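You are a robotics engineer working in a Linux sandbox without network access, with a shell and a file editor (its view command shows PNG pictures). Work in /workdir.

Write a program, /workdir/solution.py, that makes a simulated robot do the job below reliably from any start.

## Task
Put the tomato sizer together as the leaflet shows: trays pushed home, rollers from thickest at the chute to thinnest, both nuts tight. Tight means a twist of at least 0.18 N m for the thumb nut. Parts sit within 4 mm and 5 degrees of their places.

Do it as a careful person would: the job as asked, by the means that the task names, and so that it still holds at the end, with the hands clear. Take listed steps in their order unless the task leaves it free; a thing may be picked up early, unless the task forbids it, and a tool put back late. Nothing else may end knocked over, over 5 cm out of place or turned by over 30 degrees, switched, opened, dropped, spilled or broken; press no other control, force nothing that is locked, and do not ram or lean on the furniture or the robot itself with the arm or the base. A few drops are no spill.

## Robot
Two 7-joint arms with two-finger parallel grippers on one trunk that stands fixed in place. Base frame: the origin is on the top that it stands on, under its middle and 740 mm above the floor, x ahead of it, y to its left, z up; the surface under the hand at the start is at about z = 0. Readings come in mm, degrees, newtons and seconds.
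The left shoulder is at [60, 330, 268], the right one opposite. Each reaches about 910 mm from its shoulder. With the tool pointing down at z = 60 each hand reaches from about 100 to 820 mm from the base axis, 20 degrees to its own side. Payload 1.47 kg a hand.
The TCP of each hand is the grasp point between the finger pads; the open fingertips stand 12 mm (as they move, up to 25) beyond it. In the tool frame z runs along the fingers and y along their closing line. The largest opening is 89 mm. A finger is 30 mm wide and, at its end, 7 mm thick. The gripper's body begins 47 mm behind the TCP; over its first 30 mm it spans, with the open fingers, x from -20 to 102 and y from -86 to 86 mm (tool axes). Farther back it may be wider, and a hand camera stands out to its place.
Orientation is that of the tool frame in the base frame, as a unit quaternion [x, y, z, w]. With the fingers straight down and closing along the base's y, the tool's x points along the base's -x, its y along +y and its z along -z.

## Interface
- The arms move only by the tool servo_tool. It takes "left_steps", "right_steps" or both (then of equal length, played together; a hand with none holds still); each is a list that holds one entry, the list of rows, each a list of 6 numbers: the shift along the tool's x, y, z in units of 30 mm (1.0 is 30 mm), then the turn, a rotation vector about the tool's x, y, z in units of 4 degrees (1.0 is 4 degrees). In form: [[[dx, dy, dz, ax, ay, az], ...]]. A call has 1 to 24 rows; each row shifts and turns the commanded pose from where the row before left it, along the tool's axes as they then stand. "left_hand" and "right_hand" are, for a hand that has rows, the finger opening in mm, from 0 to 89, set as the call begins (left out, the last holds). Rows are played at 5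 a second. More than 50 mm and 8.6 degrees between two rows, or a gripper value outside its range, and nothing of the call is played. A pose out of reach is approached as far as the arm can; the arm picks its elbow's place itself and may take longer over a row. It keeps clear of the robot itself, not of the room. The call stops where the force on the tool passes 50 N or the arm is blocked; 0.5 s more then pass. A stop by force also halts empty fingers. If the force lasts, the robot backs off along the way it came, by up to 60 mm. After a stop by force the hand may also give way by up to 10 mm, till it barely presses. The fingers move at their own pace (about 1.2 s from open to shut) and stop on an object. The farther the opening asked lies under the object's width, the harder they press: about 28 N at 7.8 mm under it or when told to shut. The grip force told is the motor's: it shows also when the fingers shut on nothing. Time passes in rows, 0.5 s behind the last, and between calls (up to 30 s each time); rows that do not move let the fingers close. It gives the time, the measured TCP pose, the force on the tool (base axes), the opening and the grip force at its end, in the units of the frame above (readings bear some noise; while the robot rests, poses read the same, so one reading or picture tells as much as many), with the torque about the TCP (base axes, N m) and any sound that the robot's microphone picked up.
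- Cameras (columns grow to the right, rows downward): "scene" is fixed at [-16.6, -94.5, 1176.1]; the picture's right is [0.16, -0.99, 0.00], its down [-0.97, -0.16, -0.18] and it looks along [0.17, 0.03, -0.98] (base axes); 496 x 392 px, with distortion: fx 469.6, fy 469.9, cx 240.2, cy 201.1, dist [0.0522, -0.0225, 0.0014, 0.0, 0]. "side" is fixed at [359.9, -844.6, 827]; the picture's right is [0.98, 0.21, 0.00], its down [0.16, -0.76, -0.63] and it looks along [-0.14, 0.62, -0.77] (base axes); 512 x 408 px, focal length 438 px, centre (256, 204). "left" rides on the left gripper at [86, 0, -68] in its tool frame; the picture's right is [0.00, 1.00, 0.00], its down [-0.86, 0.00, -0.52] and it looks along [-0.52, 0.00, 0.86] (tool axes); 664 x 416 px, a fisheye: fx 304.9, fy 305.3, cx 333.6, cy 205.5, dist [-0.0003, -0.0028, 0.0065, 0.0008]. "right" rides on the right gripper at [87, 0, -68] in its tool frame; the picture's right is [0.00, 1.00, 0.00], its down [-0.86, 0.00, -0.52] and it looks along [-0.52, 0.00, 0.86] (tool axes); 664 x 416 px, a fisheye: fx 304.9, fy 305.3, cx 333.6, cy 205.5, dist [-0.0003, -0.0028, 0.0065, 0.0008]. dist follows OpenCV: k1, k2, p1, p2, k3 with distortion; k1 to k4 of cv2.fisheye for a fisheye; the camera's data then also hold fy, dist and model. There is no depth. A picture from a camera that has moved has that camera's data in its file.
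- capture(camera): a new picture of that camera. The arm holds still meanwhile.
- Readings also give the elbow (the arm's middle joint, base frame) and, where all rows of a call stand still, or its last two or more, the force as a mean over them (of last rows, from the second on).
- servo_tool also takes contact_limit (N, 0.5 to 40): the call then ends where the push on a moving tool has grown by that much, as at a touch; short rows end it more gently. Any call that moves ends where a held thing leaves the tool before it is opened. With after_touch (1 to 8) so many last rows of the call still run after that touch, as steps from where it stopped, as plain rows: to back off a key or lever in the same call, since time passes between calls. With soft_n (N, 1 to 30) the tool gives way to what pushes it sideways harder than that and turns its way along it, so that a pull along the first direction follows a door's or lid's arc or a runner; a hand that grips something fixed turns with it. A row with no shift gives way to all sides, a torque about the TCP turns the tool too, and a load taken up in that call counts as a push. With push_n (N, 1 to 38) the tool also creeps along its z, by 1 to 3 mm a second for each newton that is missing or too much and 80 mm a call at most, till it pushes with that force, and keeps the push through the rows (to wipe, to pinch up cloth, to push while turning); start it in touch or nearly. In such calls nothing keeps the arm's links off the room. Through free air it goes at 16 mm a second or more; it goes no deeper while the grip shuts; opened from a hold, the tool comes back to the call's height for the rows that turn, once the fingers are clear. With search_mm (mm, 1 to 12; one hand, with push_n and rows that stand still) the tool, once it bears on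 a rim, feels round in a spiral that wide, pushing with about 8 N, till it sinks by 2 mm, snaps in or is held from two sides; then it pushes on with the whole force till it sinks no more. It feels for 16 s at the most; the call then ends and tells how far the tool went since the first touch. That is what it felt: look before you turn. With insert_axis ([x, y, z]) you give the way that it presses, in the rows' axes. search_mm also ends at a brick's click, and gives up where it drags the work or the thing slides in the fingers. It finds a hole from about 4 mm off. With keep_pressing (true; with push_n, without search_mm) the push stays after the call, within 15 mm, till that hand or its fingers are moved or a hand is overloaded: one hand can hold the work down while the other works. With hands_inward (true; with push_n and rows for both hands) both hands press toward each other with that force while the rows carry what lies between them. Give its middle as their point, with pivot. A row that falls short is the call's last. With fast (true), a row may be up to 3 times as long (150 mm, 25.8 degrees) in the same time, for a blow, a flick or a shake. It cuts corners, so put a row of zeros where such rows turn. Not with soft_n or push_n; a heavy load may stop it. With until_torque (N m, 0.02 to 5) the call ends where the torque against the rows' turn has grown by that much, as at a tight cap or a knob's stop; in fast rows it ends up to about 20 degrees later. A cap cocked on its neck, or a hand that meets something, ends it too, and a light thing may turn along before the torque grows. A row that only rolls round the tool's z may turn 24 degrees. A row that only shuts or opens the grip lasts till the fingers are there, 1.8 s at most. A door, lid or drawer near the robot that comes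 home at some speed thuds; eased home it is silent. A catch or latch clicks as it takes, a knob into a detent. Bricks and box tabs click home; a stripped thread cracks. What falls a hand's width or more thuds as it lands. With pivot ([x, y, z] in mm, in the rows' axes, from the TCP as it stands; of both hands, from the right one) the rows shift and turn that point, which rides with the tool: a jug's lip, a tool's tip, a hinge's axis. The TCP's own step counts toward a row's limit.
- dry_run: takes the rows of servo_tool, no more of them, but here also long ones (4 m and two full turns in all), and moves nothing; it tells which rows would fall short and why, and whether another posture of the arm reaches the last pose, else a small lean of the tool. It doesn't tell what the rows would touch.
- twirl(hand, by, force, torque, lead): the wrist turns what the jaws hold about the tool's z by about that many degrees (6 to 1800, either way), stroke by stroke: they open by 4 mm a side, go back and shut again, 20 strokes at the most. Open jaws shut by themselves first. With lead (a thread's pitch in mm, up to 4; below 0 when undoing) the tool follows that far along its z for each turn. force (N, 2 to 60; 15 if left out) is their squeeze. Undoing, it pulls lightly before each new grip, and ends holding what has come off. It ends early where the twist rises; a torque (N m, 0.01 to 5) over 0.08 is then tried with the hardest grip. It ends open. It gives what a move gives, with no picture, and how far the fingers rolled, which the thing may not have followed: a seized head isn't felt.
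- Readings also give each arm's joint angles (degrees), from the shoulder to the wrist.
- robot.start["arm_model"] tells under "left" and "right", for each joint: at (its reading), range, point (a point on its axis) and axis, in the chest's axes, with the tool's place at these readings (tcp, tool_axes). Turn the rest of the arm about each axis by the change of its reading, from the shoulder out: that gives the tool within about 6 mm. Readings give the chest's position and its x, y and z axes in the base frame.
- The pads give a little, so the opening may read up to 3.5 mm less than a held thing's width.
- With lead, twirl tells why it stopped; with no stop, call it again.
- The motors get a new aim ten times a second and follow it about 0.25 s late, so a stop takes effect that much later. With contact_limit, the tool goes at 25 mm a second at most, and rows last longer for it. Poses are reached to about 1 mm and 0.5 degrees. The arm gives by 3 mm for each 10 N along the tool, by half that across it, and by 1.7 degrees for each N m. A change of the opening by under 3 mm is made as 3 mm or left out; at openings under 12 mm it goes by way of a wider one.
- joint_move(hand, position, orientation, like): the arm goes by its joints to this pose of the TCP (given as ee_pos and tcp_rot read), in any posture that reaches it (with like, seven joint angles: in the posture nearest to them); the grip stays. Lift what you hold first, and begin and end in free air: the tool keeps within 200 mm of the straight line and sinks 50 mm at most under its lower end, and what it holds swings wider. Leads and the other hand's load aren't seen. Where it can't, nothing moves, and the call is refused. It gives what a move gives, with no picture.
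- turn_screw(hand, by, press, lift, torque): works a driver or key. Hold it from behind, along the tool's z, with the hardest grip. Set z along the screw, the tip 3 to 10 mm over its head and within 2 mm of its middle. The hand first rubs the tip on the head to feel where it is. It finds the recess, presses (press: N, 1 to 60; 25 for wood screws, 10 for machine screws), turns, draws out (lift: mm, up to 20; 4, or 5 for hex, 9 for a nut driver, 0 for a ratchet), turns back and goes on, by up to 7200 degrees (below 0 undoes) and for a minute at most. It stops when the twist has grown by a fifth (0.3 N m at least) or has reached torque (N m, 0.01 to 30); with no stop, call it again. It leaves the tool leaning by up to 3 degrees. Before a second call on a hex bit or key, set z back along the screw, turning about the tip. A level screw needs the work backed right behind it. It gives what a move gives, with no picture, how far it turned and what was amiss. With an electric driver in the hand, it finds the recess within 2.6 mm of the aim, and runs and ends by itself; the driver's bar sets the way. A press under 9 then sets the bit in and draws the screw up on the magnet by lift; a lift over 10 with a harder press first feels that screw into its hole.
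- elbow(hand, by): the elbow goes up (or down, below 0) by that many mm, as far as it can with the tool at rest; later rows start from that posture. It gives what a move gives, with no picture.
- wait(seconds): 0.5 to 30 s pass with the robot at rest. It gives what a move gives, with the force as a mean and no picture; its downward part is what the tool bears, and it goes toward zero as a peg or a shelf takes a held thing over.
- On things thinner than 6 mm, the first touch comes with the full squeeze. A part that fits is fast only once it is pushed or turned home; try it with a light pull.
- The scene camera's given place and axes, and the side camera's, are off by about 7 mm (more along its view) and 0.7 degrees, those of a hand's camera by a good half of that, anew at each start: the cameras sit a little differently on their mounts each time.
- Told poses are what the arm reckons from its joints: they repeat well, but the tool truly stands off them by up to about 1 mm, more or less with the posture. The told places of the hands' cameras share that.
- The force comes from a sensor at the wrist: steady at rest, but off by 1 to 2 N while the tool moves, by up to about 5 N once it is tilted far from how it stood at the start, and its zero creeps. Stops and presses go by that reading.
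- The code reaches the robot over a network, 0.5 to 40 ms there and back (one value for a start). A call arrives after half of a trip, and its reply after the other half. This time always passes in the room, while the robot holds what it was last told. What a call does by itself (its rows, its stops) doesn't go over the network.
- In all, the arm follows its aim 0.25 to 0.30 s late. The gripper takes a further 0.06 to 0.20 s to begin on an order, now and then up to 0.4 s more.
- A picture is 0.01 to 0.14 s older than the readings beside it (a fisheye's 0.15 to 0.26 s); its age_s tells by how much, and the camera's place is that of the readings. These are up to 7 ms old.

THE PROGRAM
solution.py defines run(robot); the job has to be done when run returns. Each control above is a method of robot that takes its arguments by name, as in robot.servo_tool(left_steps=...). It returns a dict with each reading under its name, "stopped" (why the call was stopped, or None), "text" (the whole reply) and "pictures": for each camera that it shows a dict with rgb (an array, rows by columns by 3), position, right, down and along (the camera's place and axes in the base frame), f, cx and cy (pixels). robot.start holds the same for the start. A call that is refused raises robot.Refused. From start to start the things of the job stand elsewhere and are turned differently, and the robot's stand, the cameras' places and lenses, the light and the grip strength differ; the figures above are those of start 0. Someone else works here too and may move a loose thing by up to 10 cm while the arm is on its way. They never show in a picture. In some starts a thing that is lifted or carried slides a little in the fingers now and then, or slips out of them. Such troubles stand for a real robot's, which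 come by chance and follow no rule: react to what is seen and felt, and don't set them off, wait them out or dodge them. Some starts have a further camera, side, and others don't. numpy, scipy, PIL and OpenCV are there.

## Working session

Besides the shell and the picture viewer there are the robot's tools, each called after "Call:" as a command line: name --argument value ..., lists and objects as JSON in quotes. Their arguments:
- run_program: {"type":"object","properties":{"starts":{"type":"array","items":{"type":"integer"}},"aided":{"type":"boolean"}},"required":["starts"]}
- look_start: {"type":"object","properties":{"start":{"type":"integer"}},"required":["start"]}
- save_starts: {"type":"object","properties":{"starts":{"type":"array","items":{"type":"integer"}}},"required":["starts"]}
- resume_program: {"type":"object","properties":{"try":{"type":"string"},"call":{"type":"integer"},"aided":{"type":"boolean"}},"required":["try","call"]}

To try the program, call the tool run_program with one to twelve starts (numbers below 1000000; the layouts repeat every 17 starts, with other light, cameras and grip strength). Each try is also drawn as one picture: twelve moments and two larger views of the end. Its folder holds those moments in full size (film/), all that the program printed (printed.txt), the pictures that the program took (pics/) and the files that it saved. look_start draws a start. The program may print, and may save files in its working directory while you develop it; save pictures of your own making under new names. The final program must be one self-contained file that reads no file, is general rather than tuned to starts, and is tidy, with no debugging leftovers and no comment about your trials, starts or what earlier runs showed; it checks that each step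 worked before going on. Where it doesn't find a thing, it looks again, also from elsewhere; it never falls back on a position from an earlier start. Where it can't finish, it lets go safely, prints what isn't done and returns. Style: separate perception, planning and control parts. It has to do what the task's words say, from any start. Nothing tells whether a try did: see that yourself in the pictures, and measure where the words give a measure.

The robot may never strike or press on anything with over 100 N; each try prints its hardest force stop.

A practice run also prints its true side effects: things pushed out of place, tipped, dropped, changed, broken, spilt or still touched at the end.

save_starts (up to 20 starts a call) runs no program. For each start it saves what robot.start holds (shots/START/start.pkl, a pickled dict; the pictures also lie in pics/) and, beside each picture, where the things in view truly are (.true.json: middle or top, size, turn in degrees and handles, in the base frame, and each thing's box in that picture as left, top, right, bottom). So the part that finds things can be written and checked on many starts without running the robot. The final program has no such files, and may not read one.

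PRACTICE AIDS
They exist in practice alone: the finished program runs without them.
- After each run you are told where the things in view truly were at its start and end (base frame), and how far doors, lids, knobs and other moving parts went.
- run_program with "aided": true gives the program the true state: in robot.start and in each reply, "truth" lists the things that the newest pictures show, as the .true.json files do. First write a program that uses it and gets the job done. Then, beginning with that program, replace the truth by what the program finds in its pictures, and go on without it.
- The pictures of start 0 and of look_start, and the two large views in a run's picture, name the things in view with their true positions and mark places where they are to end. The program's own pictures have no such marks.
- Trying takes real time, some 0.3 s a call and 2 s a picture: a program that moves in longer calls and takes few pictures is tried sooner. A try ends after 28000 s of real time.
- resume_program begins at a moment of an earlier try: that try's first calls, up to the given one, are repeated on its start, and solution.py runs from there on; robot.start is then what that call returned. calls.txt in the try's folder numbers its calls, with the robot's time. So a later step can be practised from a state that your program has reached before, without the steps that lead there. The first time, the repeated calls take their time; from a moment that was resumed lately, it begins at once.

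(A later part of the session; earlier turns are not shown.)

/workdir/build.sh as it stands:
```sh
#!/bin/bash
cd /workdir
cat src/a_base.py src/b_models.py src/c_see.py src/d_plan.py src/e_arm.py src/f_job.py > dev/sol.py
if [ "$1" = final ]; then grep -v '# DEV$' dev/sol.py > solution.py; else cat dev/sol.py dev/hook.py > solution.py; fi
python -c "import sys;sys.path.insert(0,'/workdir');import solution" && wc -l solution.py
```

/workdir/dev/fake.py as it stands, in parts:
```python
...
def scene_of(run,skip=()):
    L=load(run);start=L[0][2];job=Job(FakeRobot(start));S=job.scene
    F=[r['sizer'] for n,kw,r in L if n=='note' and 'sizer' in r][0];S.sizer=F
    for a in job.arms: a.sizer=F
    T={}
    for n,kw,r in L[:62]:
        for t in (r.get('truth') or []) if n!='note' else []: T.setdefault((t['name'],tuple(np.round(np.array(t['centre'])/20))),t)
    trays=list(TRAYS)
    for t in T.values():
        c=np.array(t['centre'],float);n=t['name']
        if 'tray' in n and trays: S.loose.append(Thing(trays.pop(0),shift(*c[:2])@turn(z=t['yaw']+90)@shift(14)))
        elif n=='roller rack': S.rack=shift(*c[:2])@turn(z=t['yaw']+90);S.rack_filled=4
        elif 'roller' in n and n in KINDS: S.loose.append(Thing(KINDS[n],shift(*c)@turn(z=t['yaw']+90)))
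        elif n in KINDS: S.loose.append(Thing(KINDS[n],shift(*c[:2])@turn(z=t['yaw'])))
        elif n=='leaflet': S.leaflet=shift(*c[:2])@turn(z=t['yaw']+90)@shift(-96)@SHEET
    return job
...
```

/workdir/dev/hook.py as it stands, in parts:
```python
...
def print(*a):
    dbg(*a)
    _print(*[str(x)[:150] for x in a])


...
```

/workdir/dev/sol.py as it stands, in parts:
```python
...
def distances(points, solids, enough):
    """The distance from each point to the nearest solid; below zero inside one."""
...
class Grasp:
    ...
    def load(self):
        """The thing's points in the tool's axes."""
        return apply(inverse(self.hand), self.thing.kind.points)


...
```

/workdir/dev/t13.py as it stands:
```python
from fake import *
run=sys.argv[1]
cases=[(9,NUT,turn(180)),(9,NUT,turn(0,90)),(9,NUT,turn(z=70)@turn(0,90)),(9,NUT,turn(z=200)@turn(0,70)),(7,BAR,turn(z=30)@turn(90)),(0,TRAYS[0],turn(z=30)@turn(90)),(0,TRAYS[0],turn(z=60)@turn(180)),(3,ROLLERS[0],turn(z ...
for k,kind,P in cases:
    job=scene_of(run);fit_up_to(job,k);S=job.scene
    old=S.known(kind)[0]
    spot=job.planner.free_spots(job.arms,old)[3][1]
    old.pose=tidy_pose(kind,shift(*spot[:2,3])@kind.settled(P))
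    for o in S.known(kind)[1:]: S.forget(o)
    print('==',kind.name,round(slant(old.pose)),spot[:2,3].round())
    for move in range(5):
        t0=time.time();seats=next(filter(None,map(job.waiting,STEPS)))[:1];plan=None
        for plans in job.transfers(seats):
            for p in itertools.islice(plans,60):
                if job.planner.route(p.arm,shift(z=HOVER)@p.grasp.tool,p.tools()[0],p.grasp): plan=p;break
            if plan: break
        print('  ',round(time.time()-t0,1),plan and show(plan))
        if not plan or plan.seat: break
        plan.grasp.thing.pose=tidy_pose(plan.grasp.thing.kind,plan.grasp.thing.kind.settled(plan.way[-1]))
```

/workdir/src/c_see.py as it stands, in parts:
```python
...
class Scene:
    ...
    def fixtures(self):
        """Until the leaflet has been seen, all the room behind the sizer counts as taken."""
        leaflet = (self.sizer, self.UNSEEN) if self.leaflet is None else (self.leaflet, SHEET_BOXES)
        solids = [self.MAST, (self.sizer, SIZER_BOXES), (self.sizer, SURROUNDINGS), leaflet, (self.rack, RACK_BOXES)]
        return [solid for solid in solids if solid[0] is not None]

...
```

```bash
cd /workdir/dev && python - <<'E'
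from fake import *
job=scene_of('015_start7');S=job.scene
print(S.leaflet,S.sizer)
print(distances(np.array([[560,-175,10.],[500,-175,10],[600,-33,100]]),S.fixtures(),80))
L=load('015_start7')
for i,(n,kw,r) in enumerate(L[:62]):
    for t in (r.get('truth') or []) if n!='note' else []:
        if t['name']=='leaflet': print(i,t)
E
```

```text
[[  0.87   0.     0.5  528.  ]
 [  0.     1.     0.   785.  ]
 [ -0.5    0.     0.87   6.  ]
 [  0.     0.     0.     1.  ]] [[  1.    -0.     0.   400.16]
 [  0.     1.     0.   -54.96]
 [  0.     0.     1.     0.06]
 [  0.     0.     0.     1.  ]]
[80.   30.41 80.  ]
0 {'name': 'leaflet', 'centre': [603.0, -33.0, 133.0], 'size': [420.0, 193.0, 265.0], 'yaw': -87.0, 'tilt': 0, 'foot_top_z': [0.0, 265.0]}
1 {'name': 'leaflet', 'centre': [603.0, -33.0, 133.0], 'size': [420.0, 193.0, 265.0], 'yaw': -87.0, 'tilt': 0, 'foot_top_z': [0.0, 265.0]}
2 {'name': 'leaflet', 'centre': [603.0, -33.0, 133.0], 'size': [420.0, 193.0, 265.0], 'yaw': -87.0, 'tilt': 0, 'foot_top_z': [0.0, 265.0]}
9 {'name': 'leaflet', 'centre': [603.0, -33.0, 133.0], 'size': [420.0, 193.0, 265.0], 'yaw': -87.0, 'tilt': 0, 'foot_top_z': [0.0, 265.0]}
10 {'name': 'leaflet', 'centre': [603.0, -33.0, 133.0], 'size': [420.0, 193.0, 265.0], 'yaw': -87.0, 'tilt': 0, 'foot_top_z': [0.0, 265.0]}
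11 {'name': 'leaflet', 'centre': [603.0, -33.0, 133.0], 'size': [420.0, 193.0, 265.0], 'yaw': -87.0, 'tilt': 0, 'foot_top_z': [0.0, 265.0]}
12 {'name': 'leaflet', 'centre': [603.0, -33.0, 133.0], 'size': [420.0, 193.0, 265.0], 'yaw': -87.0, 'tilt': 0, 'foot_top_z': [0.0, 265.0]}
13 {'name': 'leaflet', 'centre': [603.0, -33.0, 133.0], 'size': [420.0, 193.0, 265.0], 'yaw': -87.0, 'tilt': 0, 'foot_top_z': [0.0, 265.0]}
14 {'name': 'leaflet', 'centre': [603.0, -33.0, 133.0], 'size': [420.0, 193.0, 265.0], 'yaw': -87.0, 'tilt': 0, 'foot_top_z': [0.0, 265.0]}
15 {'name': 'leaflet', 'centre': [603.0, -33.0, 133.0], 'size': [420.0, 193.0, 265.0], 'yaw': -87.0, 'tilt': 0, 'foot_top_z': [0.0, 265.0]}
16 {'name': 'leaflet', 'centre': [603.0, -33.0, 133.0], 'size': [420.0, 193.0, 265.0], 'yaw': -87.0, 'tilt': 0, 'foot_top_z': [0.0, 265.0]}
17 {'name': 'leaflet', 'centre': [603.0, -33.0, 133.0], 'size': [420.0, 193.0, 265.0], 'yaw': -87.0, 'tilt': 0, 'foot_top_z': [0.0, 265.0]}
18 {'name': 'leaflet', 'centre': [603.0, -33.0, 133.0], 'size': [420.0, 193.0, 265.0], 'yaw': -87.0, 'tilt': 0, 'foot_top_z': [0.0, 265.0]}
19 {'name': 'leaflet', 'centre': [603.0, -33.0, 133.0], 'size': [420.0, 193.0, 265.0], 'yaw': -87.0, 'tilt': 0, 'foot_top_z': [0.0, 265.0]}
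20 {'name': 'leaflet', 'centre': [603.0, -33.0, 133.0], 'size': [420.0, 193.0, 265.0], 'yaw': -87.0, 'tilt': 0, 'foot_top_z': [0.0, 265.0]}
21 {'name': 'leaflet', 'centre': [603.0, -33.0, 133.0], 'size': [420.0, 193.0, 265.0], 'yaw': -87.0, 'tilt': 0, 'foot_top_z': [0.0, 265.0]}
22 {'name': 'leaflet', 'centre': [603.0, -33.0, 133.0], 'size': [420.0, 193.0, 265.0], 'yaw': -87.0, 'tilt': 0, 'foot_top_z': [0.0, 265.0]}
23 {'name': 'leaflet', 'centre': [603.0, -33.0, 133.0], 'size': [420.0, 193.0, 265.0], 'yaw': -87.0, 'tilt': 0, 'foot_top_z': [0.0, 265.0]}
24 {'name': 'leaflet', 'centre': [603.0, -33.0, 133.0], 'size': [420.0, 193.0, 265.0], 'yaw': -87.0, 'tilt': 0, 'foot_top_z': [0.0, 265.0]}
25 {'name': 'leaflet', 'centre': [603.0, -33.0, 133.0], 'size': [420.0, 193.0, 265.0], 'yaw': -87.0, 'tilt': 0, 'foot_top_z': [0.0, 265.0]}
26 {'name': 'leaflet', 'centre': [624.0, 785.0, 133.0], 'size': [420.0, 193.0, 265.0], 'yaw': -90.0, 'tilt': 0, 'foot_top_z': [0.0, 265.0]}
29 {'name': 'leaflet', 'centre': [603.0, -33.0, 133.0], 'size': [420.0, 193.0, 265.0], 'yaw': -87.0, 'tilt': 0, 'foot_top_z': [0.0, 265.0]}
30 {'name': 'leaflet', 'centre': [603.0, -33.0, 133.0], 'size': [420.0, 193.0, 265.0], 'yaw': -87.0, 'tilt': 0, 'foot_top_z': [0.0, 265.0]}
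31 {'name': 'leaflet', 'centre': [603.0, -33.0, 133.0], 'size': [420.0, 193.0, 265.0], 'yaw': -87.0, 'tilt': 0, 'foot_top_z': [0.0, 265.0]}
32 {'name': 'leaflet', 'centre': [603.0, -33.0, 133.0], 'size': [420.0, 193.0, 265.0], 'yaw': -87.0, 'tilt': 0, 'foot_top_z': [0.0, 265.0]}
33 {'name': 'leaflet', 'centre': [603.0, -33.0, 133.0], 'size': [420.0, 193.0, 265.0], 'yaw': -87.0, 'tilt': 0, 'foot_top_z': [0.0, 265.0]}
34 {'name': 'leaflet', 'centre': [603.0, -33.0, 133.0], 'size': [420.0, 193.0, 265.0], 'yaw': -87.0, 'tilt': 0, 'foot_top_z': [0.0, 265.0]}
35 {'name': 'leaflet', 'centre': [603.0, -33.0, 133.0], 'size': [420.0, 193.0, 265.0], 'yaw': -87.0, 'tilt': 0, 'foot_top_z': [0.0, 265.0]}
36 {'name': 'leaflet', 'centre': [603.0, -33.0, 133.0], 'size': [420.0, 193.0, 265.0], 'yaw': -87.0, 'tilt': 0, 'foot_top_z': [0.0, 265.0]}
37 {'name': 'leaflet', 'centre': [603.0, -33.0, 133.0], 'size': [420.0, 193.0, 265.0], 'yaw': -87.0, 'tilt': 0, 'foot_top_z': [0.0, 265.0]}
38 {'name': 'leaflet', 'centre': [603.0, -33.0, 133.0], 'size': [420.0, 193.0, 265.0], 'yaw': -87.0, 'tilt': 0, 'foot_top_z': [0.0, 265.0]}
39 {'name': 'leaflet', 'centre': [603.0, -33.0, 133.0], 'size': [420.0, 193.0, 265.0], 'yaw': -87.0, 'tilt': 0, 'foot_top_z': [0.0, 265.0]}
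40 {'name': 'leaflet', 'centre': [603.0, -33.0, 133.0], 'size': [420.0, 193.0, 265.0], 'yaw': -87.0, 'tilt': 0, 'foot_top_z': [0.0, 265.0]}
41 {'name': 'leaflet', 'centre': [603.0, -33.0, 133.0], 'size': [420.0, 193.0, 265.0], 'yaw': -87.0, 'tilt': 0, 'foot_top_z': [0.0, 265.0]}
42 {'name': 'leaflet', 'centre': [603.0, -33.0, 133.0], 'size': [420.0, 193.0, 265.0], 'yaw': -87.0, 'tilt': 0, 'foot_top_z': [0.0, 265.0]}
47 {'name': 'leaflet', 'centre': [603.0, -33.0, 133.0], 'size': [420.0, 193.0, 265.0], 'yaw': -87.0, 'tilt': 0, 'foot_top_z': [0.0, 265.0]}
48 {'name': 'leaflet', 'centre': [603.0, -33.0, 133.0], 'size': [420.0, 193.0, 265.0], 'yaw': -87.0, 'tilt': 0, 'foot_top_z': [0.0, 265.0]}
49 {'name': 'leaflet', 'centre': [603.0, -33.0, 133.0], 'size': [420.0, 193.0, 265.0], 'yaw': -87.0, 'tilt': 0, 'foot_top_z': [0.0, 265.0]}
50 {'name': 'leaflet', 'centre': [603.0, -33.0, 133.0], 'size': [420.0, 193.0, 265.0], 'yaw': -87.0, 'tilt': 0, 'foot_top_z': [0.0, 265.0]}
51 {'name': 'leaflet', 'centre': [603.0, -33.0, 133.0], 'size': [420.0, 193.0, 265.0], 'yaw': -87.0, 'tilt': 0, 'foot_top_z': [0.0, 265.0]}
52 {'name': 'leaflet', 'centre': [603.0, -33.0, 133.0], 'size': [420.0, 193.0, 265.0], 'yaw': -87.0, 'tilt': 0, 'foot_top_z': [0.0, 265.0]}
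53 {'name': 'leaflet', 'centre': [603.0, -33.0, 133.0], 'size': [420.0, 193.0, 265.0], 'yaw': -87.0, 'tilt': 0, 'foot_top_z': [0.0, 265.0]}
54 {'name': 'leaflet', 'centre': [603.0, -33.0, 133.0], 'size': [420.0, 193.0, 265.0], 'yaw': -87.0, 'tilt': 0, 'foot_top_z': [0.0, 265.0]}
55 {'name': 'leaflet', 'centre': [603.0, -33.0, 133.0], 'size': [420.0, 193.0, 265.0], 'yaw': -87.0, 'tilt': 0, 'foot_top_z': [0.0, 265.0]}
60 {'name': 'leaflet', 'centre': [603.0, -33.0, 133.0], 'size': [420.0, 193.0, 265.0], 'yaw': -87.0, 'tilt': 0, 'foot_top_z': [0.0, 265.0]}
```

```bash
cd /workdir/dev && sed -i "s/elif n=='leaflet': S.leaflet/elif n=='leaflet' and S.leaflet is None: S.leaflet/" fake.py && python t13.py 015_start11 | cut -c1-190 | sed 's/np.float64//g'; ls inject.json; cd .. && ./build.sh
```

```text
== thumb nut 180 [310. 345.]
   1.0 ('left', 'aside', 'grasp slant', 28, 'w', (27.0), (45.0), '-> slant', 90, 'tool', 62, 'fall', (0.3), 'at', [424.0, 339.0], 'settles', 90)
   0.9 ('left', 'aside', 'grasp slant', 0, 'w', (27.0), (45.0), '-> slant', 90, 'tool', 0, 'fall', (0.3), 'at', [424.0, 339.0], 'settles', 90)
   0.9 ('left', 'aside', 'grasp slant', 0, 'w', (27.0), (45.0), '-> slant', 90, 'tool', 0, 'fall', (0.3), 'at', [424.0, 339.0], 'settles', 90)
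   0.9 ('left', 'aside', 'grasp slant', 0, 'w', (27.0), (45.0), '-> slant', 90, 'tool', 0, 'fall', (0.3), 'at', [424.0, 339.0], 'settles', 90)
   0.9 ('left', 'aside', 'grasp slant', 0, 'w', (27.0), (45.0), '-> slant', 90, 'tool', 0, 'fall', (0.3), 'at', [424.0, 339.0], 'settles', 90)
== thumb nut 90 [310. 345.]
   0.7 ('left', 'aside', 'grasp slant', 28, 'w', (27.0), (45.0), '-> slant', 0, 'tool', 62, 'fall', (6.2), 'at', [430.0, 345.0], 'settles', 0)
   1.2 ('left', 'seat', 'grasp slant', 0, 'w', (27.0), (45.0), '-> slant', 0, 'tool', 0, 'fall', (90.3), 'at', [402.0, -55.0], 'settles', 0)
== thumb nut 90 [310. 345.]
   4.0 ('left', 'aside', 'grasp slant', 0, 'w', (17.0), (35.0), '-> slant', 90, 'tool', 0, 'fall', (0.3), 'at', [384.0, 299.0], 'settles', 90)
   0.6 ('left', 'aside', 'grasp slant', 28, 'w', (27.0), (45.0), '-> slant', 0, 'tool', 62, 'fall', (6.2), 'at', [430.0, 345.0], 'settles', 0)
   1.2 ('left', 'seat', 'grasp slant', 0, 'w', (27.0), (45.0), '-> slant', 0, 'tool', 0, 'fall', (90.3), 'at', [402.0, -55.0], 'settles', 0)
== thumb nut 90 [310. 345.]
   4.0 ('left', 'aside', 'grasp slant', 0, 'w', (17.0), (35.0), '-> slant', 90, 'tool', 0, 'fall', (0.3), 'at', [384.0, 311.0], 'settles', 90)
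   1.1 ('left', 'aside', 'grasp slant', 0, 'w', (27.0), (45.0), '-> slant', 90, 'tool', 0, 'fall', (0.3), 'at', [384.0, 311.0], 'settles', 90)
   1.1 ('left', 'aside', 'grasp slant', 0, 'w', (27.0), (45.0), '-> slant', 90, 'tool', 0, 'fall', (0.3), 'at', [384.0, 311.0], 'settles', 90)
   1.1 ('left', 'aside', 'grasp slant', 0, 'w', (27.0), (45.0), '-> slant', 90, 'tool', 0, 'fall', (0.3), 'at', [384.0, 311.0], 'settles', 90)
   1.1 ('left', 'aside', 'grasp slant', 0, 'w', (27.0), (45.0), '-> slant', 90, 'tool', 0, 'fall', (0.3), 'at', [384.0, 311.0], 'settles', 90)
== keeper bar 90 [ 270. -415.]
   0.4 ('right', 'aside', 'grasp slant', 0, 'w', (12.0), (30.0), '-> slant', 42, 'tool', 48, 'fall', (6.6), 'at', [310.0, -451.0], 'settles', 0)
   0.1 ('right', 'seat', 'grasp slant', 0, 'w', (16.0), (34.0), '-> slant', 0, 'tool', 0, 'fall', (78.3), 'at', [402.0, -55.0], 'settles', 0)
== green tray 90 [ 270. -335.]
   12.5 ('right', 'aside', 'grasp slant', 20, 'w', (50.0), (68.0), '-> slant', 0, 'tool', 20, 'fall', (0.3), 'at', [470.0, 345.0], 'settles', 0)
   0.5 ('left', 'aside', 'grasp slant', 0, 'w', (28.0), (46.0), '-> slant', 0, 'tool', 0, 'fall', (0.3), 'at', [310.0, 385.0], 'settles', 0)
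   0.4 ('right', 'aside', 'grasp slant', 10, 'w', (34.0), (52.0), '-> slant', 42, 'tool', 49, 'fall', (0.3), 'at', [269.0, -284.0], 'settles', 0)
   6.7 ('right', 'aside', 'grasp slant', 10, 'w', (50.0), (68.0), '-> slant', 0, 'tool', 10, 'fall', (0.3), 'at', [270.0, -295.0], 'settles', 0)
   6.5 ('right', 'aside', 'grasp slant', 10, 'w', (50.0), (68.0), '-> slant', 0, 'tool', 10, 'fall', (0.3), 'at', [270.0, -295.0], 'settles', 0)
== green tray 180 [ 270. -335.]
   11.9 ('right', 'aside', 'grasp slant', 20, 'w', (50.0), (68.0), '-> slant', 0, 'tool', 20, 'fall', (0.3), 'at', [470.0, 345.0], 'settles', 0)
   0.5 ('left', 'aside', 'grasp slant', 0, 'w', (28.0), (46.0), '-> slant', 0, 'tool', 0, 'fall', (0.3), 'at', [310.0, 385.0], 'settles', 0)
   0.8 ('right', 'aside', 'grasp slant', 10, 'w', (50.0), (68.0), '-> slant', 120, 'tool', 61, 'fall', (9.6), 'at', [269.0, -310.0], 'settles', 90)
   0.5 ('right', 'aside', 'grasp slant', 20, 'w', (34.0), (52.0), '-> slant', 42, 'tool', 51, 'fall', (0.3), 'at', [268.0, -306.0], 'settles', 0)
   9.1 ('right', 'aside', 'grasp slant', 10, 'w', (50.0), (68.0), '-> slant', 0, 'tool', 10, 'fall', (0.3), 'at', [270.0, -295.0], 'settles', 0)
== thickest roller 0 [ 150. -135.]
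   0.4 ('right', 'seat', 'grasp slant', 0, 'w', (40.0), (58.0), '-> slant', 0, 'tool', 0, 'fall', (50.3), 'at', [350.0, 29.0], 'settles', 0)
== thinnest roller 0 [150. -95.]
   0.2 ('right', 'seat', 'grasp slant', 0, 'w', (22.0), (40.0), '-> slant', 0, 'tool', 0, 'fall', (59.3), 'at', [350.0, -139.0], 'settles', 0)
2069 solution.pyls: cannot access 'inject.json': No such file or directory
```

Call:
run_program --starts '[7,11,14,3,2]' --aided true

```text
start 7: the program ran to its end; ended at 894 s after 344 calls; force stops 0; side effects: none; picture: runs/016_start7/film.png
truly, at the start (base frame, mm): catch tray middle [314.0, -376.0, 17.0], turned -103.0 degrees; catch tray middle [227.0, -510.0, 17.0], turned -79.0 degrees; catch tray middle [159.0, -193.0, 17.0], turned 152.0 degrees; thickest roller middle [243.0, 218.0, 30.0], turned -86.0 degrees; thick roller middle [235.0, 334.0, 30.0], turned -86.0 degrees; thin roller middle [247.0, 160.0, 30.0], turned -86.0 degrees; thinnest roller middle [239.0, 276.0, 30.0], turned -86.0 degrees; keeper bar middle [419.0, -382.0, 6.0], turned -94.0 degrees; keeper bar middle [513.0, -385.0, 6.0], turned -71.0 degrees; thumb nut middle [342.0, 186.0, 9.0], turned 83.0 degrees; thumb nut middle [366.0, 336.0, 9.0], turned 87.0 degrees; leaflet middle [603.0, -33.0, 133.0], turned -87.0 degrees; roller rack middle [242.0, 246.0, 17.0], turned -86.0 degrees
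truly, at the end (base frame, mm): catch tray middle [377.0, 2.0, 21.0], turned -90.0 degrees; catch tray middle [377.0, -55.0, 21.0], turned -90.0 degrees; catch tray middle [377.0, -114.0, 21.0], turned -90.0 degrees; thickest roller middle [401.0, 29.0, 70.0], turned -90.0 degrees; thick roller middle [400.0, -27.0, 70.0], turned -90.0 degrees; thin roller middle [400.0, -83.0, 70.0], turned -90.0 degrees; thinnest roller middle [400.0, -139.0, 70.0], turned 90.0 degrees; keeper bar middle [452.0, -55.0, 84.0], turned -90.0 degrees; keeper bar middle [347.0, -56.0, 84.0], turned 90.0 degrees; thumb nut middle [348.0, -55.0, 99.0], turned 76.0 degrees; thumb nut middle [452.0, -55.0, 99.0], turned 42.0 degrees; guide roller middle [265.0, 560.0, 25.0], turned -90.0 degrees; guide roller middle [265.0, 490.0, 25.0], turned -90.0 degrees; retaining cap middle [345.0, 560.0, 8.0], turned -90.0 degrees; retaining cap middle [345.0, 490.0, 8.0], turned -90.0 degrees; peel plate middle [425.0, 525.0, 36.0], turned -90.0 degrees
The sizer is put together.

start 11: the program ran to its end; ended at 627 s after 336 calls; force stops 4, the hardest at 50 N; side effects: none; picture: runs/016_start11/film.png
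truly, at the start (base frame, mm): catch tray middle [219.0, -307.0, 17.0], turned 46.0 degrees; catch tray middle [211.0, -471.0, 17.0], turned 62.0 degrees; catch tray middle [85.0, -104.0, 17.0], turned -103.0 degrees; thickest roller middle [176.0, 121.0, 30.0], turned -109.0 degrees; thick roller middle [215.0, 231.0, 30.0], turned -109.0 degrees; thin roller middle [157.0, 66.0, 30.0], turned -109.0 degrees; thinnest roller middle [195.0, 176.0, 30.0], turned -109.0 degrees; keeper bar middle [382.0, -380.0, 6.0], turned -104.0 degrees; keeper bar middle [471.0, -368.0, 6.0], turned 86.0 degrees; thumb nut middle [368.0, 318.0, 9.0], turned 98.0 degrees; thumb nut middle [406.0, 226.0, 9.0], turned -90.0 degrees; leaflet middle [546.0, 11.0, 133.0], turned -92.0 degrees; roller rack middle [186.0, 148.0, 17.0], turned -109.0 degrees
truly, at the end (base frame, mm): catch tray middle [245.0, -2.0, 20.0], turned -85.0 degrees; catch tray middle [327.0, -55.0, 21.0], turned -90.0 degrees; catch tray middle [327.0, -113.0, 21.0], turned -90.0 degrees; thickest roller middle [176.0, 122.0, 30.0], turned -109.0 degrees; thick roller middle [215.0, 231.0, 30.0], turned -109.0 degrees; thin roller middle [507.0, 386.0, 14.0], turned -90.0 degrees; thinnest roller middle [196.0, 177.0, 30.0], turned -109.0 degrees; keeper bar middle [382.0, -380.0, 6.0], turned -104.0 degrees; keeper bar middle [471.0, -368.0, 6.0], turned 86.0 degrees; thumb nut middle [368.0, 318.0, 9.0], turned 98.0 degrees; thumb nut middle [406.0, 226.0, 9.0], turned -90.0 degrees; guide roller middle [215.0, 490.0, 25.0], turned -90.0 degrees; retaining cap middle [295.0, 490.0, 8.0], turned -90.0 degrees; peel plate middle [375.0, 525.0, 36.0], turned -90.0 degrees; plate stand middle [375.0, 525.0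, 8.0], turned -90.0 degrees
Trying again: the fingers met something in front of the green tray.
Trying again: the right arm didn't get through: stopped in row 4 (right hand): the force on the tool passed its limit at 50 N (the readings are from a
Trying again: the part slipped out of the right hand.
Trying again: the left arm didn't get through: stopped in row 4 (left hand): the force on the tool passed its limit at 50 N (the readings are from aft
Trying again: the part slipped out of the left hand.
Trying again: the right arm didn't get through: stopped in row 5 (right hand): the force on the tool passed its limit at 50 N (the readings are from a
Giving up: the right arm didn't get through: stopped in row 4 (right hand): the force on the tool passed its limit at 50 N (the readings are from afte
Not done: green tray, thickest roller, thick roller, thin roller, thinnest roller, back keeper bar, front keeper bar, back thumb nut, front thumb nut.

start 14: the program ran to its end; ended at 867 s after 341 calls; force stops 0; side effects: none; picture: runs/016_start14/film.png
truly, at the start (base frame, mm): catch tray middle [187.0, -518.0, 17.0], turned -95.0 degrees; catch tray middle [237.0, -699.0, 17.0], turned 57.0 degrees; catch tray middle [219.0, -309.0, 17.0], turned -164.0 degrees; thickest roller middle [182.0, -89.0, 30.0], turned -97.0 degrees; thick roller middle [197.0, 26.0, 30.0], turned -97.0 degrees; thin roller middle [175.0, -146.0, 30.0], turned -97.0 degrees; thinnest roller middle [189.0, -31.0, 30.0], turned -97.0 degrees; keeper bar middle [400.0, -572.0, 6.0], turned -90.0 degrees; keeper bar middle [588.0, -604.0, 6.0], turned -145.0 degrees; thumb nut middle [481.0, 55.0, 9.0], turned 147.0 degrees; thumb nut middle [350.0, 91.0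, 9.0], turned 14.0 degrees; leaflet middle [621.0, -260.0, 133.0], turned -89.0 degrees; roller rack middle [186.0, -61.0, 17.0], turned -97.0 degrees
truly, at the end (base frame, mm): catch tray middle [377.0, -196.0, 21.0], turned -90.0 degrees; catch tray middle [377.0, -255.0, 21.0], turned -90.0 degrees; catch tray middle [377.0, -313.0, 21.0], turned -90.0 degrees; thickest roller middle [400.0, -171.0, 70.0], turned -90.0 degrees; thick roller middle [400.0, -226.0, 70.0], turned -90.0 degrees; thin roller middle [400.0, -282.0, 70.0], turned -90.0 degrees; thinnest roller middle [401.0, -339.0, 70.0], turned -90.0 degrees; keeper bar middle [452.0, -254.0, 84.0], turned 90.0 degrees; keeper bar middle [348.0, -255.0, 84.0], turned -90.0 degrees; thumb nut middle [452.0, -255.0, 99.0], turned 74.0 degrees; thumb nut middle [348.0, -255.0, 99.0], turned -60.0 degrees; hub flange middle [280.0, 775.0, 25.0], turned -90.0 degrees; guide roller middle [265.0, 360.0, 25.0], turned -90.0 degrees; cover flange middle [420.0, 775.0, 9.0], turned -90.0 degrees
The sizer is put together.

start 3: the program ran to its end; ended at 1363 s after 426 calls; force stops 0; side effects: none; picture: runs/016_start3/film.png
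truly, at the start (base frame, mm): catch tray middle [343.0, -479.0, 17.0], turned -14.0 degrees; catch tray middle [80.0, -499.0, 17.0], turned -105.0 degrees; catch tray middle [198.0, -207.0, 17.0], turned 23.0 degrees; thickest roller middle [226.0, 166.0, 30.0], turned -127.0 degrees; thick roller middle [296.0, 259.0, 30.0], turned -127.0 degrees; thin roller middle [192.0, 119.0, 30.0], turned -127.0 degrees; thinnest roller middle [261.0, 212.0, 30.0], turned -127.0 degrees; keeper bar middle [420.0, -462.0, 6.0], turned -91.0 degrees; keeper bar middle [475.0, -492.0, 6.0], turned -90.0 degrees; thumb nut middle [473.0, 47.0, 9.0], turned 103.0 degrees; thumb nut middle [495.0, 176.0, 9.0], turned -45.0 degrees; leaflet middle [610.0, -175.0, 133.0], turned -90.0 degrees; roller rack middle [243.0, 189.0, 17.0], turned -127.0 degrees
truly, at the end (base frame, mm): catch tray middle [377.0, -97.0, 21.0], turned -90.0 degrees; catch tray middle [377.0, -155.0, 21.0], turned -90.0 degrees; catch tray middle [377.0, -213.0, 21.0], turned -90.0 degrees; thickest roller middle [400.0, -71.0, 70.0], turned -90.0 degrees; thick roller middle [400.0, -127.0, 70.0], turned -90.0 degrees; thin roller middle [400.0, -184.0, 70.0], turned -90.0 degrees; thinnest roller middle [401.0, -239.0, 70.0], turned 90.0 degrees; keeper bar middle [452.0, -156.0, 84.0], turned 90.0 degrees; keeper bar middle [349.0, -155.0, 84.0], turned 90.0 degrees; thumb nut middle [348.0, -155.0, 99.0], turned -1.0 degrees; thumb nut middle [452.0, -155.0, 99.0], turned -74.0 degrees; guide roller middle [265.0, 460.0, 25.0], turned -90.0 degrees; guide roller middle [265.0, 390.0, 25.0], turned -90.0 degrees; retaining cap middle [345.0, 460.0, 8.0], turned -90.0 degrees
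Trying again: the part slipped out of the right hand.
Trying again: the back thumb nut didn't turn tight.
The sizer is put together.

start 2: the program ran to its end; ended at 965 s after 398 calls; force stops 0; side effects: none; picture: runs/016_start2/film.png
truly, at the start (base frame, mm): catch tray middle [201.0, -246.0, 17.0], turned -101.0 degrees; catch tray middle [264.0, -367.0, 17.0], turned -132.0 degrees; catch tray middle [227.0, -96.0, 17.0], turned -99.0 degrees; thickest roller middle [216.0, 242.0, 30.0], turned -105.0 degrees; thick roller middle [245.0, 354.0, 30.0], turned -105.0 degrees; thin roller middle [201.0, 186.0, 30.0], turned -105.0 degrees; thinnest roller middle [230.0, 298.0, 30.0], turned -105.0 degrees; keeper bar middle [405.0, -337.0, 6.0], turned -93.0 degrees; keeper bar middle [446.0, -304.0, 6.0], turned -91.0 degrees; thumb nut middle [587.0, 341.0, 9.0], turned 25.0 degrees; thumb nut middle [557.0, 415.0, 9.0], turned -143.0 degrees; leaflet middle [591.0, 58.0, 133.0], turned -87.0 degrees; roller rack middle [223.0, 270.0, 17.0], turned -105.0 degrees
truly, at the end (base frame, mm): catch tray middle [377.0, 102.0, 21.0], turned -90.0 degrees; catch tray middle [377.0, 45.0, 21.0], turned -90.0 degrees; catch tray middle [377.0, -13.0, 21.0], turned -90.0 degrees; thickest roller middle [400.0, 129.0, 70.0], turned -90.0 degrees; thick roller middle [400.0, 74.0, 70.0], turned -90.0 degrees; thin roller middle [399.0, 17.0, 70.0], turned -90.0 degrees; thinnest roller middle [400.0, -39.0, 70.0], turned -90.0 degrees; keeper bar middle [453.0, 44.0, 84.0], turned -90.0 degrees; keeper bar middle [348.0, 45.0, 84.0], turned -90.0 degrees; thumb nut middle [348.0, 45.0, 99.0], turned -78.0 degrees; thumb nut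 middle [452.0, 45.0, 99.0], turned 131.0 degrees; guide roller middle [265.0, 660.0, 25.0], turned -90.0 degrees; guide roller middle [265.0, 590.0, 25.0], turned -90.0 degrees; retaining cap middle [345.0, 660.0, 8.0], turned -90.0 degrees; retaining cap middle [345.0, 590.0, 8.0], turned -90.0 degrees; peel plate middle [425.0, 625.0, 36.0], turned -90.0 degrees
Trying again: the tray didn't come down on the plate.
Trying again: the part slipped out of the left hand.
The sizer is put together.
```

```bash
cd /workdir && cut -c1-220 runs/016_start11/dbg.txt; echo; grep -n -A40 'slipped' runs/016_start3/dbg.txt | cut -c1-250 | head -90
```

```text
calibrate left 3 [350.2 -55.5   0.8   0.    0.   -0. ] 0.93 #26
calibrate right 3 [350.  -55.1   0.4   0.    0.    0.1] 0.94 #42
known 11 True 4 #59
  try right yellow tray [ 219.  -42.   37. -166.    0.  -10.] [311.  62.  54. -62.  -0. -10.] 68.0 True True #60
PLAN yellow tray right 117.2 #62
  refit yellow tray [-0.1 -0.8  0.   0.   0.  -0.3] 0.97 1.0 #64
  hold [ 0.1 -0.1  0.3  0.   0.   0.1] 0.84 1.0 #69
  hold [ 1.1  0.1  5.7 -0.   4.4 -0.1] 0.95 0.62 #75
  tray height -0.1 #78
  push -0.0 [-2.2  0.6  0.1] stopped in row 10 (right hand): touch #89
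  confirm yellow tray [-0.   0.5  0.8 -0.   0.2  0.2] 1.0 0.74 #93
  try right red tray [ 228.   85.   37. -278.   -0.  -10.] [ 265.   55.   54. -235.   -0.  -10.] 68.0 True True #94
PLAN red tray right 178.6 #95
  refit red tray [1.1 0.3 0.  0.  0.  0.3] 0.98 1.0 #97
  hold [ 0.1 -0.1  0.4 -0.   0.  -0.1] 0.89 0.86 #102
  hold [ 0.  -0.   0.2 -0.  -0.1 -0. ] 0.95 0.67 #107
  tray height -0.5 #110
  push -0.0 [-2.2  0.5  0.7] stopped in row 11 (right hand): touch #120
  confirm red tray [-0.2 -0.   1.4  0.   0.2  0. ] 0.96 0.74 #124
  try right green tray [ 157.   10.   36. -234.   -0.  -20.] [367.  64.  53. -60.  -0. -20.] 68.0 True True #125
PLAN green tray right 229.0 #126
  refit green tray [-0.5 -0.1  0.   0.   0.  -0.3] 0.83 1.0 #128
  hold [-0.5 -0.   0.3 -0.  -0.  -0. ] 0.59 0.8 #133
  hold [ 0.6  0.1 -0.   0.  -0.8  0.1] 0.93 0.52 #139
  tray height -0.4 #142
Trying again: the fingers met something in front of the green tray. #151
  review green tray [-0.1 -0.7  0.   0.  -0.   0.1] 0.04 1.0 #169
  review yellow tray [-0.7 -0.1 -0.4 -0.7  0.3  0.1] 0.77 1.0 #169
  review red tray [-1.   1.4  0.6  2.6  0.3 -0.2] 0.81 1.0 #169
lead green tray [340.9   2.9   0. ] #169
  locate green tray 3 2081 [274.2   1.5  21. ] 2 2.7 0.68 0.64 1.0 [(np.float64(0.93), 2), (np.float64(0.89), 175), (np.float64(0.76), 3), (np.float64(0.76), 0)] #184
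  try right aside green tray [ 384.   60.   41. -239.    2.   -0.] [ 223.  -48.   78. -132.    0.   -0.] 68.0 True True #185
PLAN aside right 325.9 #186
  refit green tray [ 0.2  0.2  0.  -0.   0.  -0.1] 0.81 1.0 #188
Trying again: the right arm didn't get through: stopped in row 4 (right hand): the force on the tool passed its limit at 50 N (the readings are from after the stop); the commanded pose is now the measured one. #192
Trying again: the part slipped out of the right hand. #193
  LOST at [-100.6   57.2   99.3] from [-75.4  56.4   3.6] #193
  TRUTH green tray [([-94, 56, 21], 3), ([-23, 0, 21], 0), ([-23, -58, 21], 0)] #200
  review green tray [-3.   1.4  0.1  0.  -0.  -0.6] 0.04 1.0 #215
  review yellow tray [-1.   0.1 -0.6 -0.5  0.3  0.1] 0.78 1.0 #215
  review red tray [-1.3  1.5  0.5  2.4  0.1 -0.3] 0.82 1.0 #215
lead green tray [271.3   1.5   0. ] #215
  locate green tray 3 2511 [270.3   1.1  21.5] 4 0.3 0.69 0.75 1.0 [(np.float64(0.99), 4), (np.float64(0.79), 176), (np.float64(0.78), 0), (np.float64(0.74), 5)] #230
  try left aside thin roller [ 281.  -70.   45. -230.    0.   -0.] [ 452.    7.   69. -173.   -0.   -0.] 46.0 True True #233
PLAN aside left 411.8 #235
  refit thin roller [-0.4 -0.3  0.   0.   0.   0.5] 0.97 1.0 #237
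  try left aside green tray [ 379.  -60.   41. -243.    2.   -0.] [ 463.  -74.   78. -164.    0.   -4.] 68.0 True True #247
PLAN aside left 442.1 #249
  refit green tray [ 0.  -0.7 -0.  -0.   0.  -0.2] 0.82 1.0 #251
Trying again: the left arm didn't get through: stopped in row 4 (left hand): the force on the tool passed its limit at 50 N (the readings are from after the stop); the commanded pose is now the measured one. #255
Trying again: the part slipped out of the left hand. #256
  LOST at [-105.2   58.6   93.8] from [-78.5  55.2   4.1] #256
  TRUTH green tray [([-98, 56, 20], 3), ([-23, 0, 21], 0), ([-23, -58, 21], 0)] #263
  review green tray [-2.   1.7 -0.2  0.   0.  -0.4] 0.02 1.0 #278
  review yellow tray [-0.5 -0.1 -0.8 -0.5  0.1  0.2] 0.78 1.0 #278
  review red tray [-0.9  1.   0.1  2.2  0.2 -0.3] 0.84 1.0 #278
lead green tray [266.5   3.    0. ] #278
  locate green tray 3 2565 [265.8   1.2  21.3] 4 0.6 0.67 0.72 1.0 [(np.float64(0.96), 4), (np.float64(0.81), 0), (np.float64(0.75), 4), (np.float64(0.73), 176)] #293
  try right green tray [ 386.   59.   41. -237.    1.   20.] [ 368.   63.   53. -240.    0.   16.] 68.0 True True #294
PLAN green tray right 528.5 #295
  refit green tray [-0.2  0.1  0.  -0.   0.  -0.1] 0.85 1.0 #297
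  hold [-0.  -0.   0.8 -0.   0.   0. ] 0.82 0.82 #302
Trying again: the right arm didn't get through: stopped in row 5 (right hand): the force on the tool passed its limit at 50 N (the readings are from after the stop); the commanded pose is now the measured one. #304
  LOST at [-95.   56.   69.6] from [-83.1  56.5   4. ] #304
  review green tray [-1.6  2.6  0.   0.1  0.  -0.7] 0.02 1.0 #322
  review yellow tray [-0.8  0.1 -0.9 -0.5  0.1  0.3] 0.79 1.0 #322
  review red tray [-0.9  1.2 -0.1  2.3  0.3 -0.2] 0.83 1.0 #322
lead green tray [262.9   0.8   0. ] #322
  locate green tray 3 2794 [261.8  -0.5  21.3] 4 0.4 0.69 0.73 1.0 [(np.float64(0.99), 4), (np.float64(0.8), 0), (np.float64(0.78), 4), (np.float64(0.75), 157)] #337
  try right green tray [ 385.   59.   42. -234.    2.   10.] [ 369.   63.   54. -240.    0.    7.] 68.0 True True #338
PLAN green tray right 605.1 #339
  refit green tray [ 0.4  0.  -0.  -0.   0.  -0. ] 0.79 1.0 #341
  hold [-0.2  0.   0.7  0.  -0.  -0.2] 0.69 0.67 #346
Giving up: the right arm didn't get through: stopped in row 4 (right hand): the force on the tool passed its limit at 50 N (the readings are from after the stop); the commanded pose is now the measured one. #348
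Not done: green tray, thickest roller, thick roller, thin roller, thinnest roller, back keeper bar, front keeper bar, back thumb nut, front thumb nut. #353

56:Trying again: the part slipped out of the right hand. #254
57-  LOST at [  19.8 -306.1  198.7] from [  20.1 -306.7   -0.3] #254
58-  TRUTH keeper bar [([16, -307, 6], 0), ([75, -336, 6], 0)] #260
59-lead keeper bar [ 419.5 -461.4    0. ] #260
60-  locate keeper bar 3 1716 [ 416.3 -463.     6. ] 0 0.0 0.99 0.65 1.0 [(np.float64(1.33), 0), (np.float64(1.11), 3), (np.float64(0.56), 90)] #275
61-  try right back keeper bar [ 380.  -20.   29. -254.   -0.   -0.] [ 429.   24.  134. -114.   -0.   -0.] 34.0 True True #276
62-PLAN back keeper bar right 477.0 #277
63-  refit keeper bar [-0.3 -0.   0.  -0.   0.  -0.1] 1.0 0.93 #279
64-  hold [-0.1 -0.  -0.1 -0.  -0.   0.1] 1.0 1.0 #284
65-  hold [-0.  -0.1  0.3  0.   0.8 -0. ] 0.79 1.0 #290
66-  lay 1.4 [-1.   0.1  0.5] #293
67-  confirm back keeper bar [ 1.1  0.1  2.3  0.  -0.2  0.2] 0.91 0.91 #298
68-  try right front keeper bar [ 445.  -21.   29. -249.   -0.   -0.] [ 337.   31.  134. -121.   -0.   -0.] 34.0 True True #299
69-PLAN front keeper bar right 513.6 #301
70-  refit keeper bar [-0.3 -0.   0.   0.   0.   0. ] 1.0 0.93 #303
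71-  hold [ 0.1 -0.   0.9 -0.  -0.  -0. ] 1.0 1.0 #308
72-  hold [ 0.  -0.   0.2  0.   0.7  0. ] 1.0 1.0 #314
73-  lay -0.3 [-0.6  0.   0.2] #317
74-  confirm front keeper bar [ 1.7 -0.7  2.4  0.1 -0.1  0. ] 0.96 0.91 #322
75-  try left back thumb nut [461. -19.  29. -89.   0.  -0.] [ 624.  -51.  136. -271.   -0.   -0.] 45.0 True True #325
76-PLAN back thumb nut left 561.9 #327
77-  refit thumb nut [-0.9  0.5  0.   0.   0.   0. ] 1.0 1.0 #329
78-  hold [-0.2  0.   1.3 -0.  -0.  -0. ] 1.0 0.9 #334
79-  hold [-0.  -0.  -0.1 -0.  -0.   0. ] 0.89 0.85 #340
80-  nut touch 5.7 [-0.1 -0.4  0.7] [0.  0.2] #343
81-  nut start 5.5 5.6 [ 0.6 -0.9  0.9] stopped in row 5 (left hand): touch #345
82-  twirl [-0.4 -0.6  5.1] None #347
83-  twirl [-0.2 -0.3  3.8] None #348
84-  twirl [-0.5 -0.3  4.1] the twist at the wrist rose to the torque asked for #349
85-Trying again: the back thumb nut didn't turn tight. #352
86-  try right back thumb nut [291.  61.  30. -81.   0.  -0.] [ 429.   24.  136. -124.    0.   -0.] 45.0 True True #364
87-PLAN back thumb nut right 947.7 #366
88-  refit thumb nut [-1.1  0.7 -0.   0.   0.   0. ] 1.0 1.0 #368
89-  hold [-0.1 -0.  -0.5 -0.  -0.   0. ] 1.0 0.55 #373
90-  hold [ 0.  -0.1 -0.  -0.   0.   0. ] 0.93 0.9 #378
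91-  nut touch 6.2 [ 0.9  0.6 -2.1] [-0.1  0.6] #381
92-  nut start 5.9 5.9 [-0.3 -0.1  0.4] stopped in row 2 (right hand): touch #383
93-  twirl [0.  0.4 2.3] None #385
94-  twirl [-0.4  0.1  0. ] None #386
95-  twirl [-0.5  0.8 -1. ] the twist at the wrist rose to the torque asked for #387
96-  confirm back thumb nut [ 0.2 -0.4  0.4 -0.2 -0.1 -0. ] 0.65 1.0 #392
```

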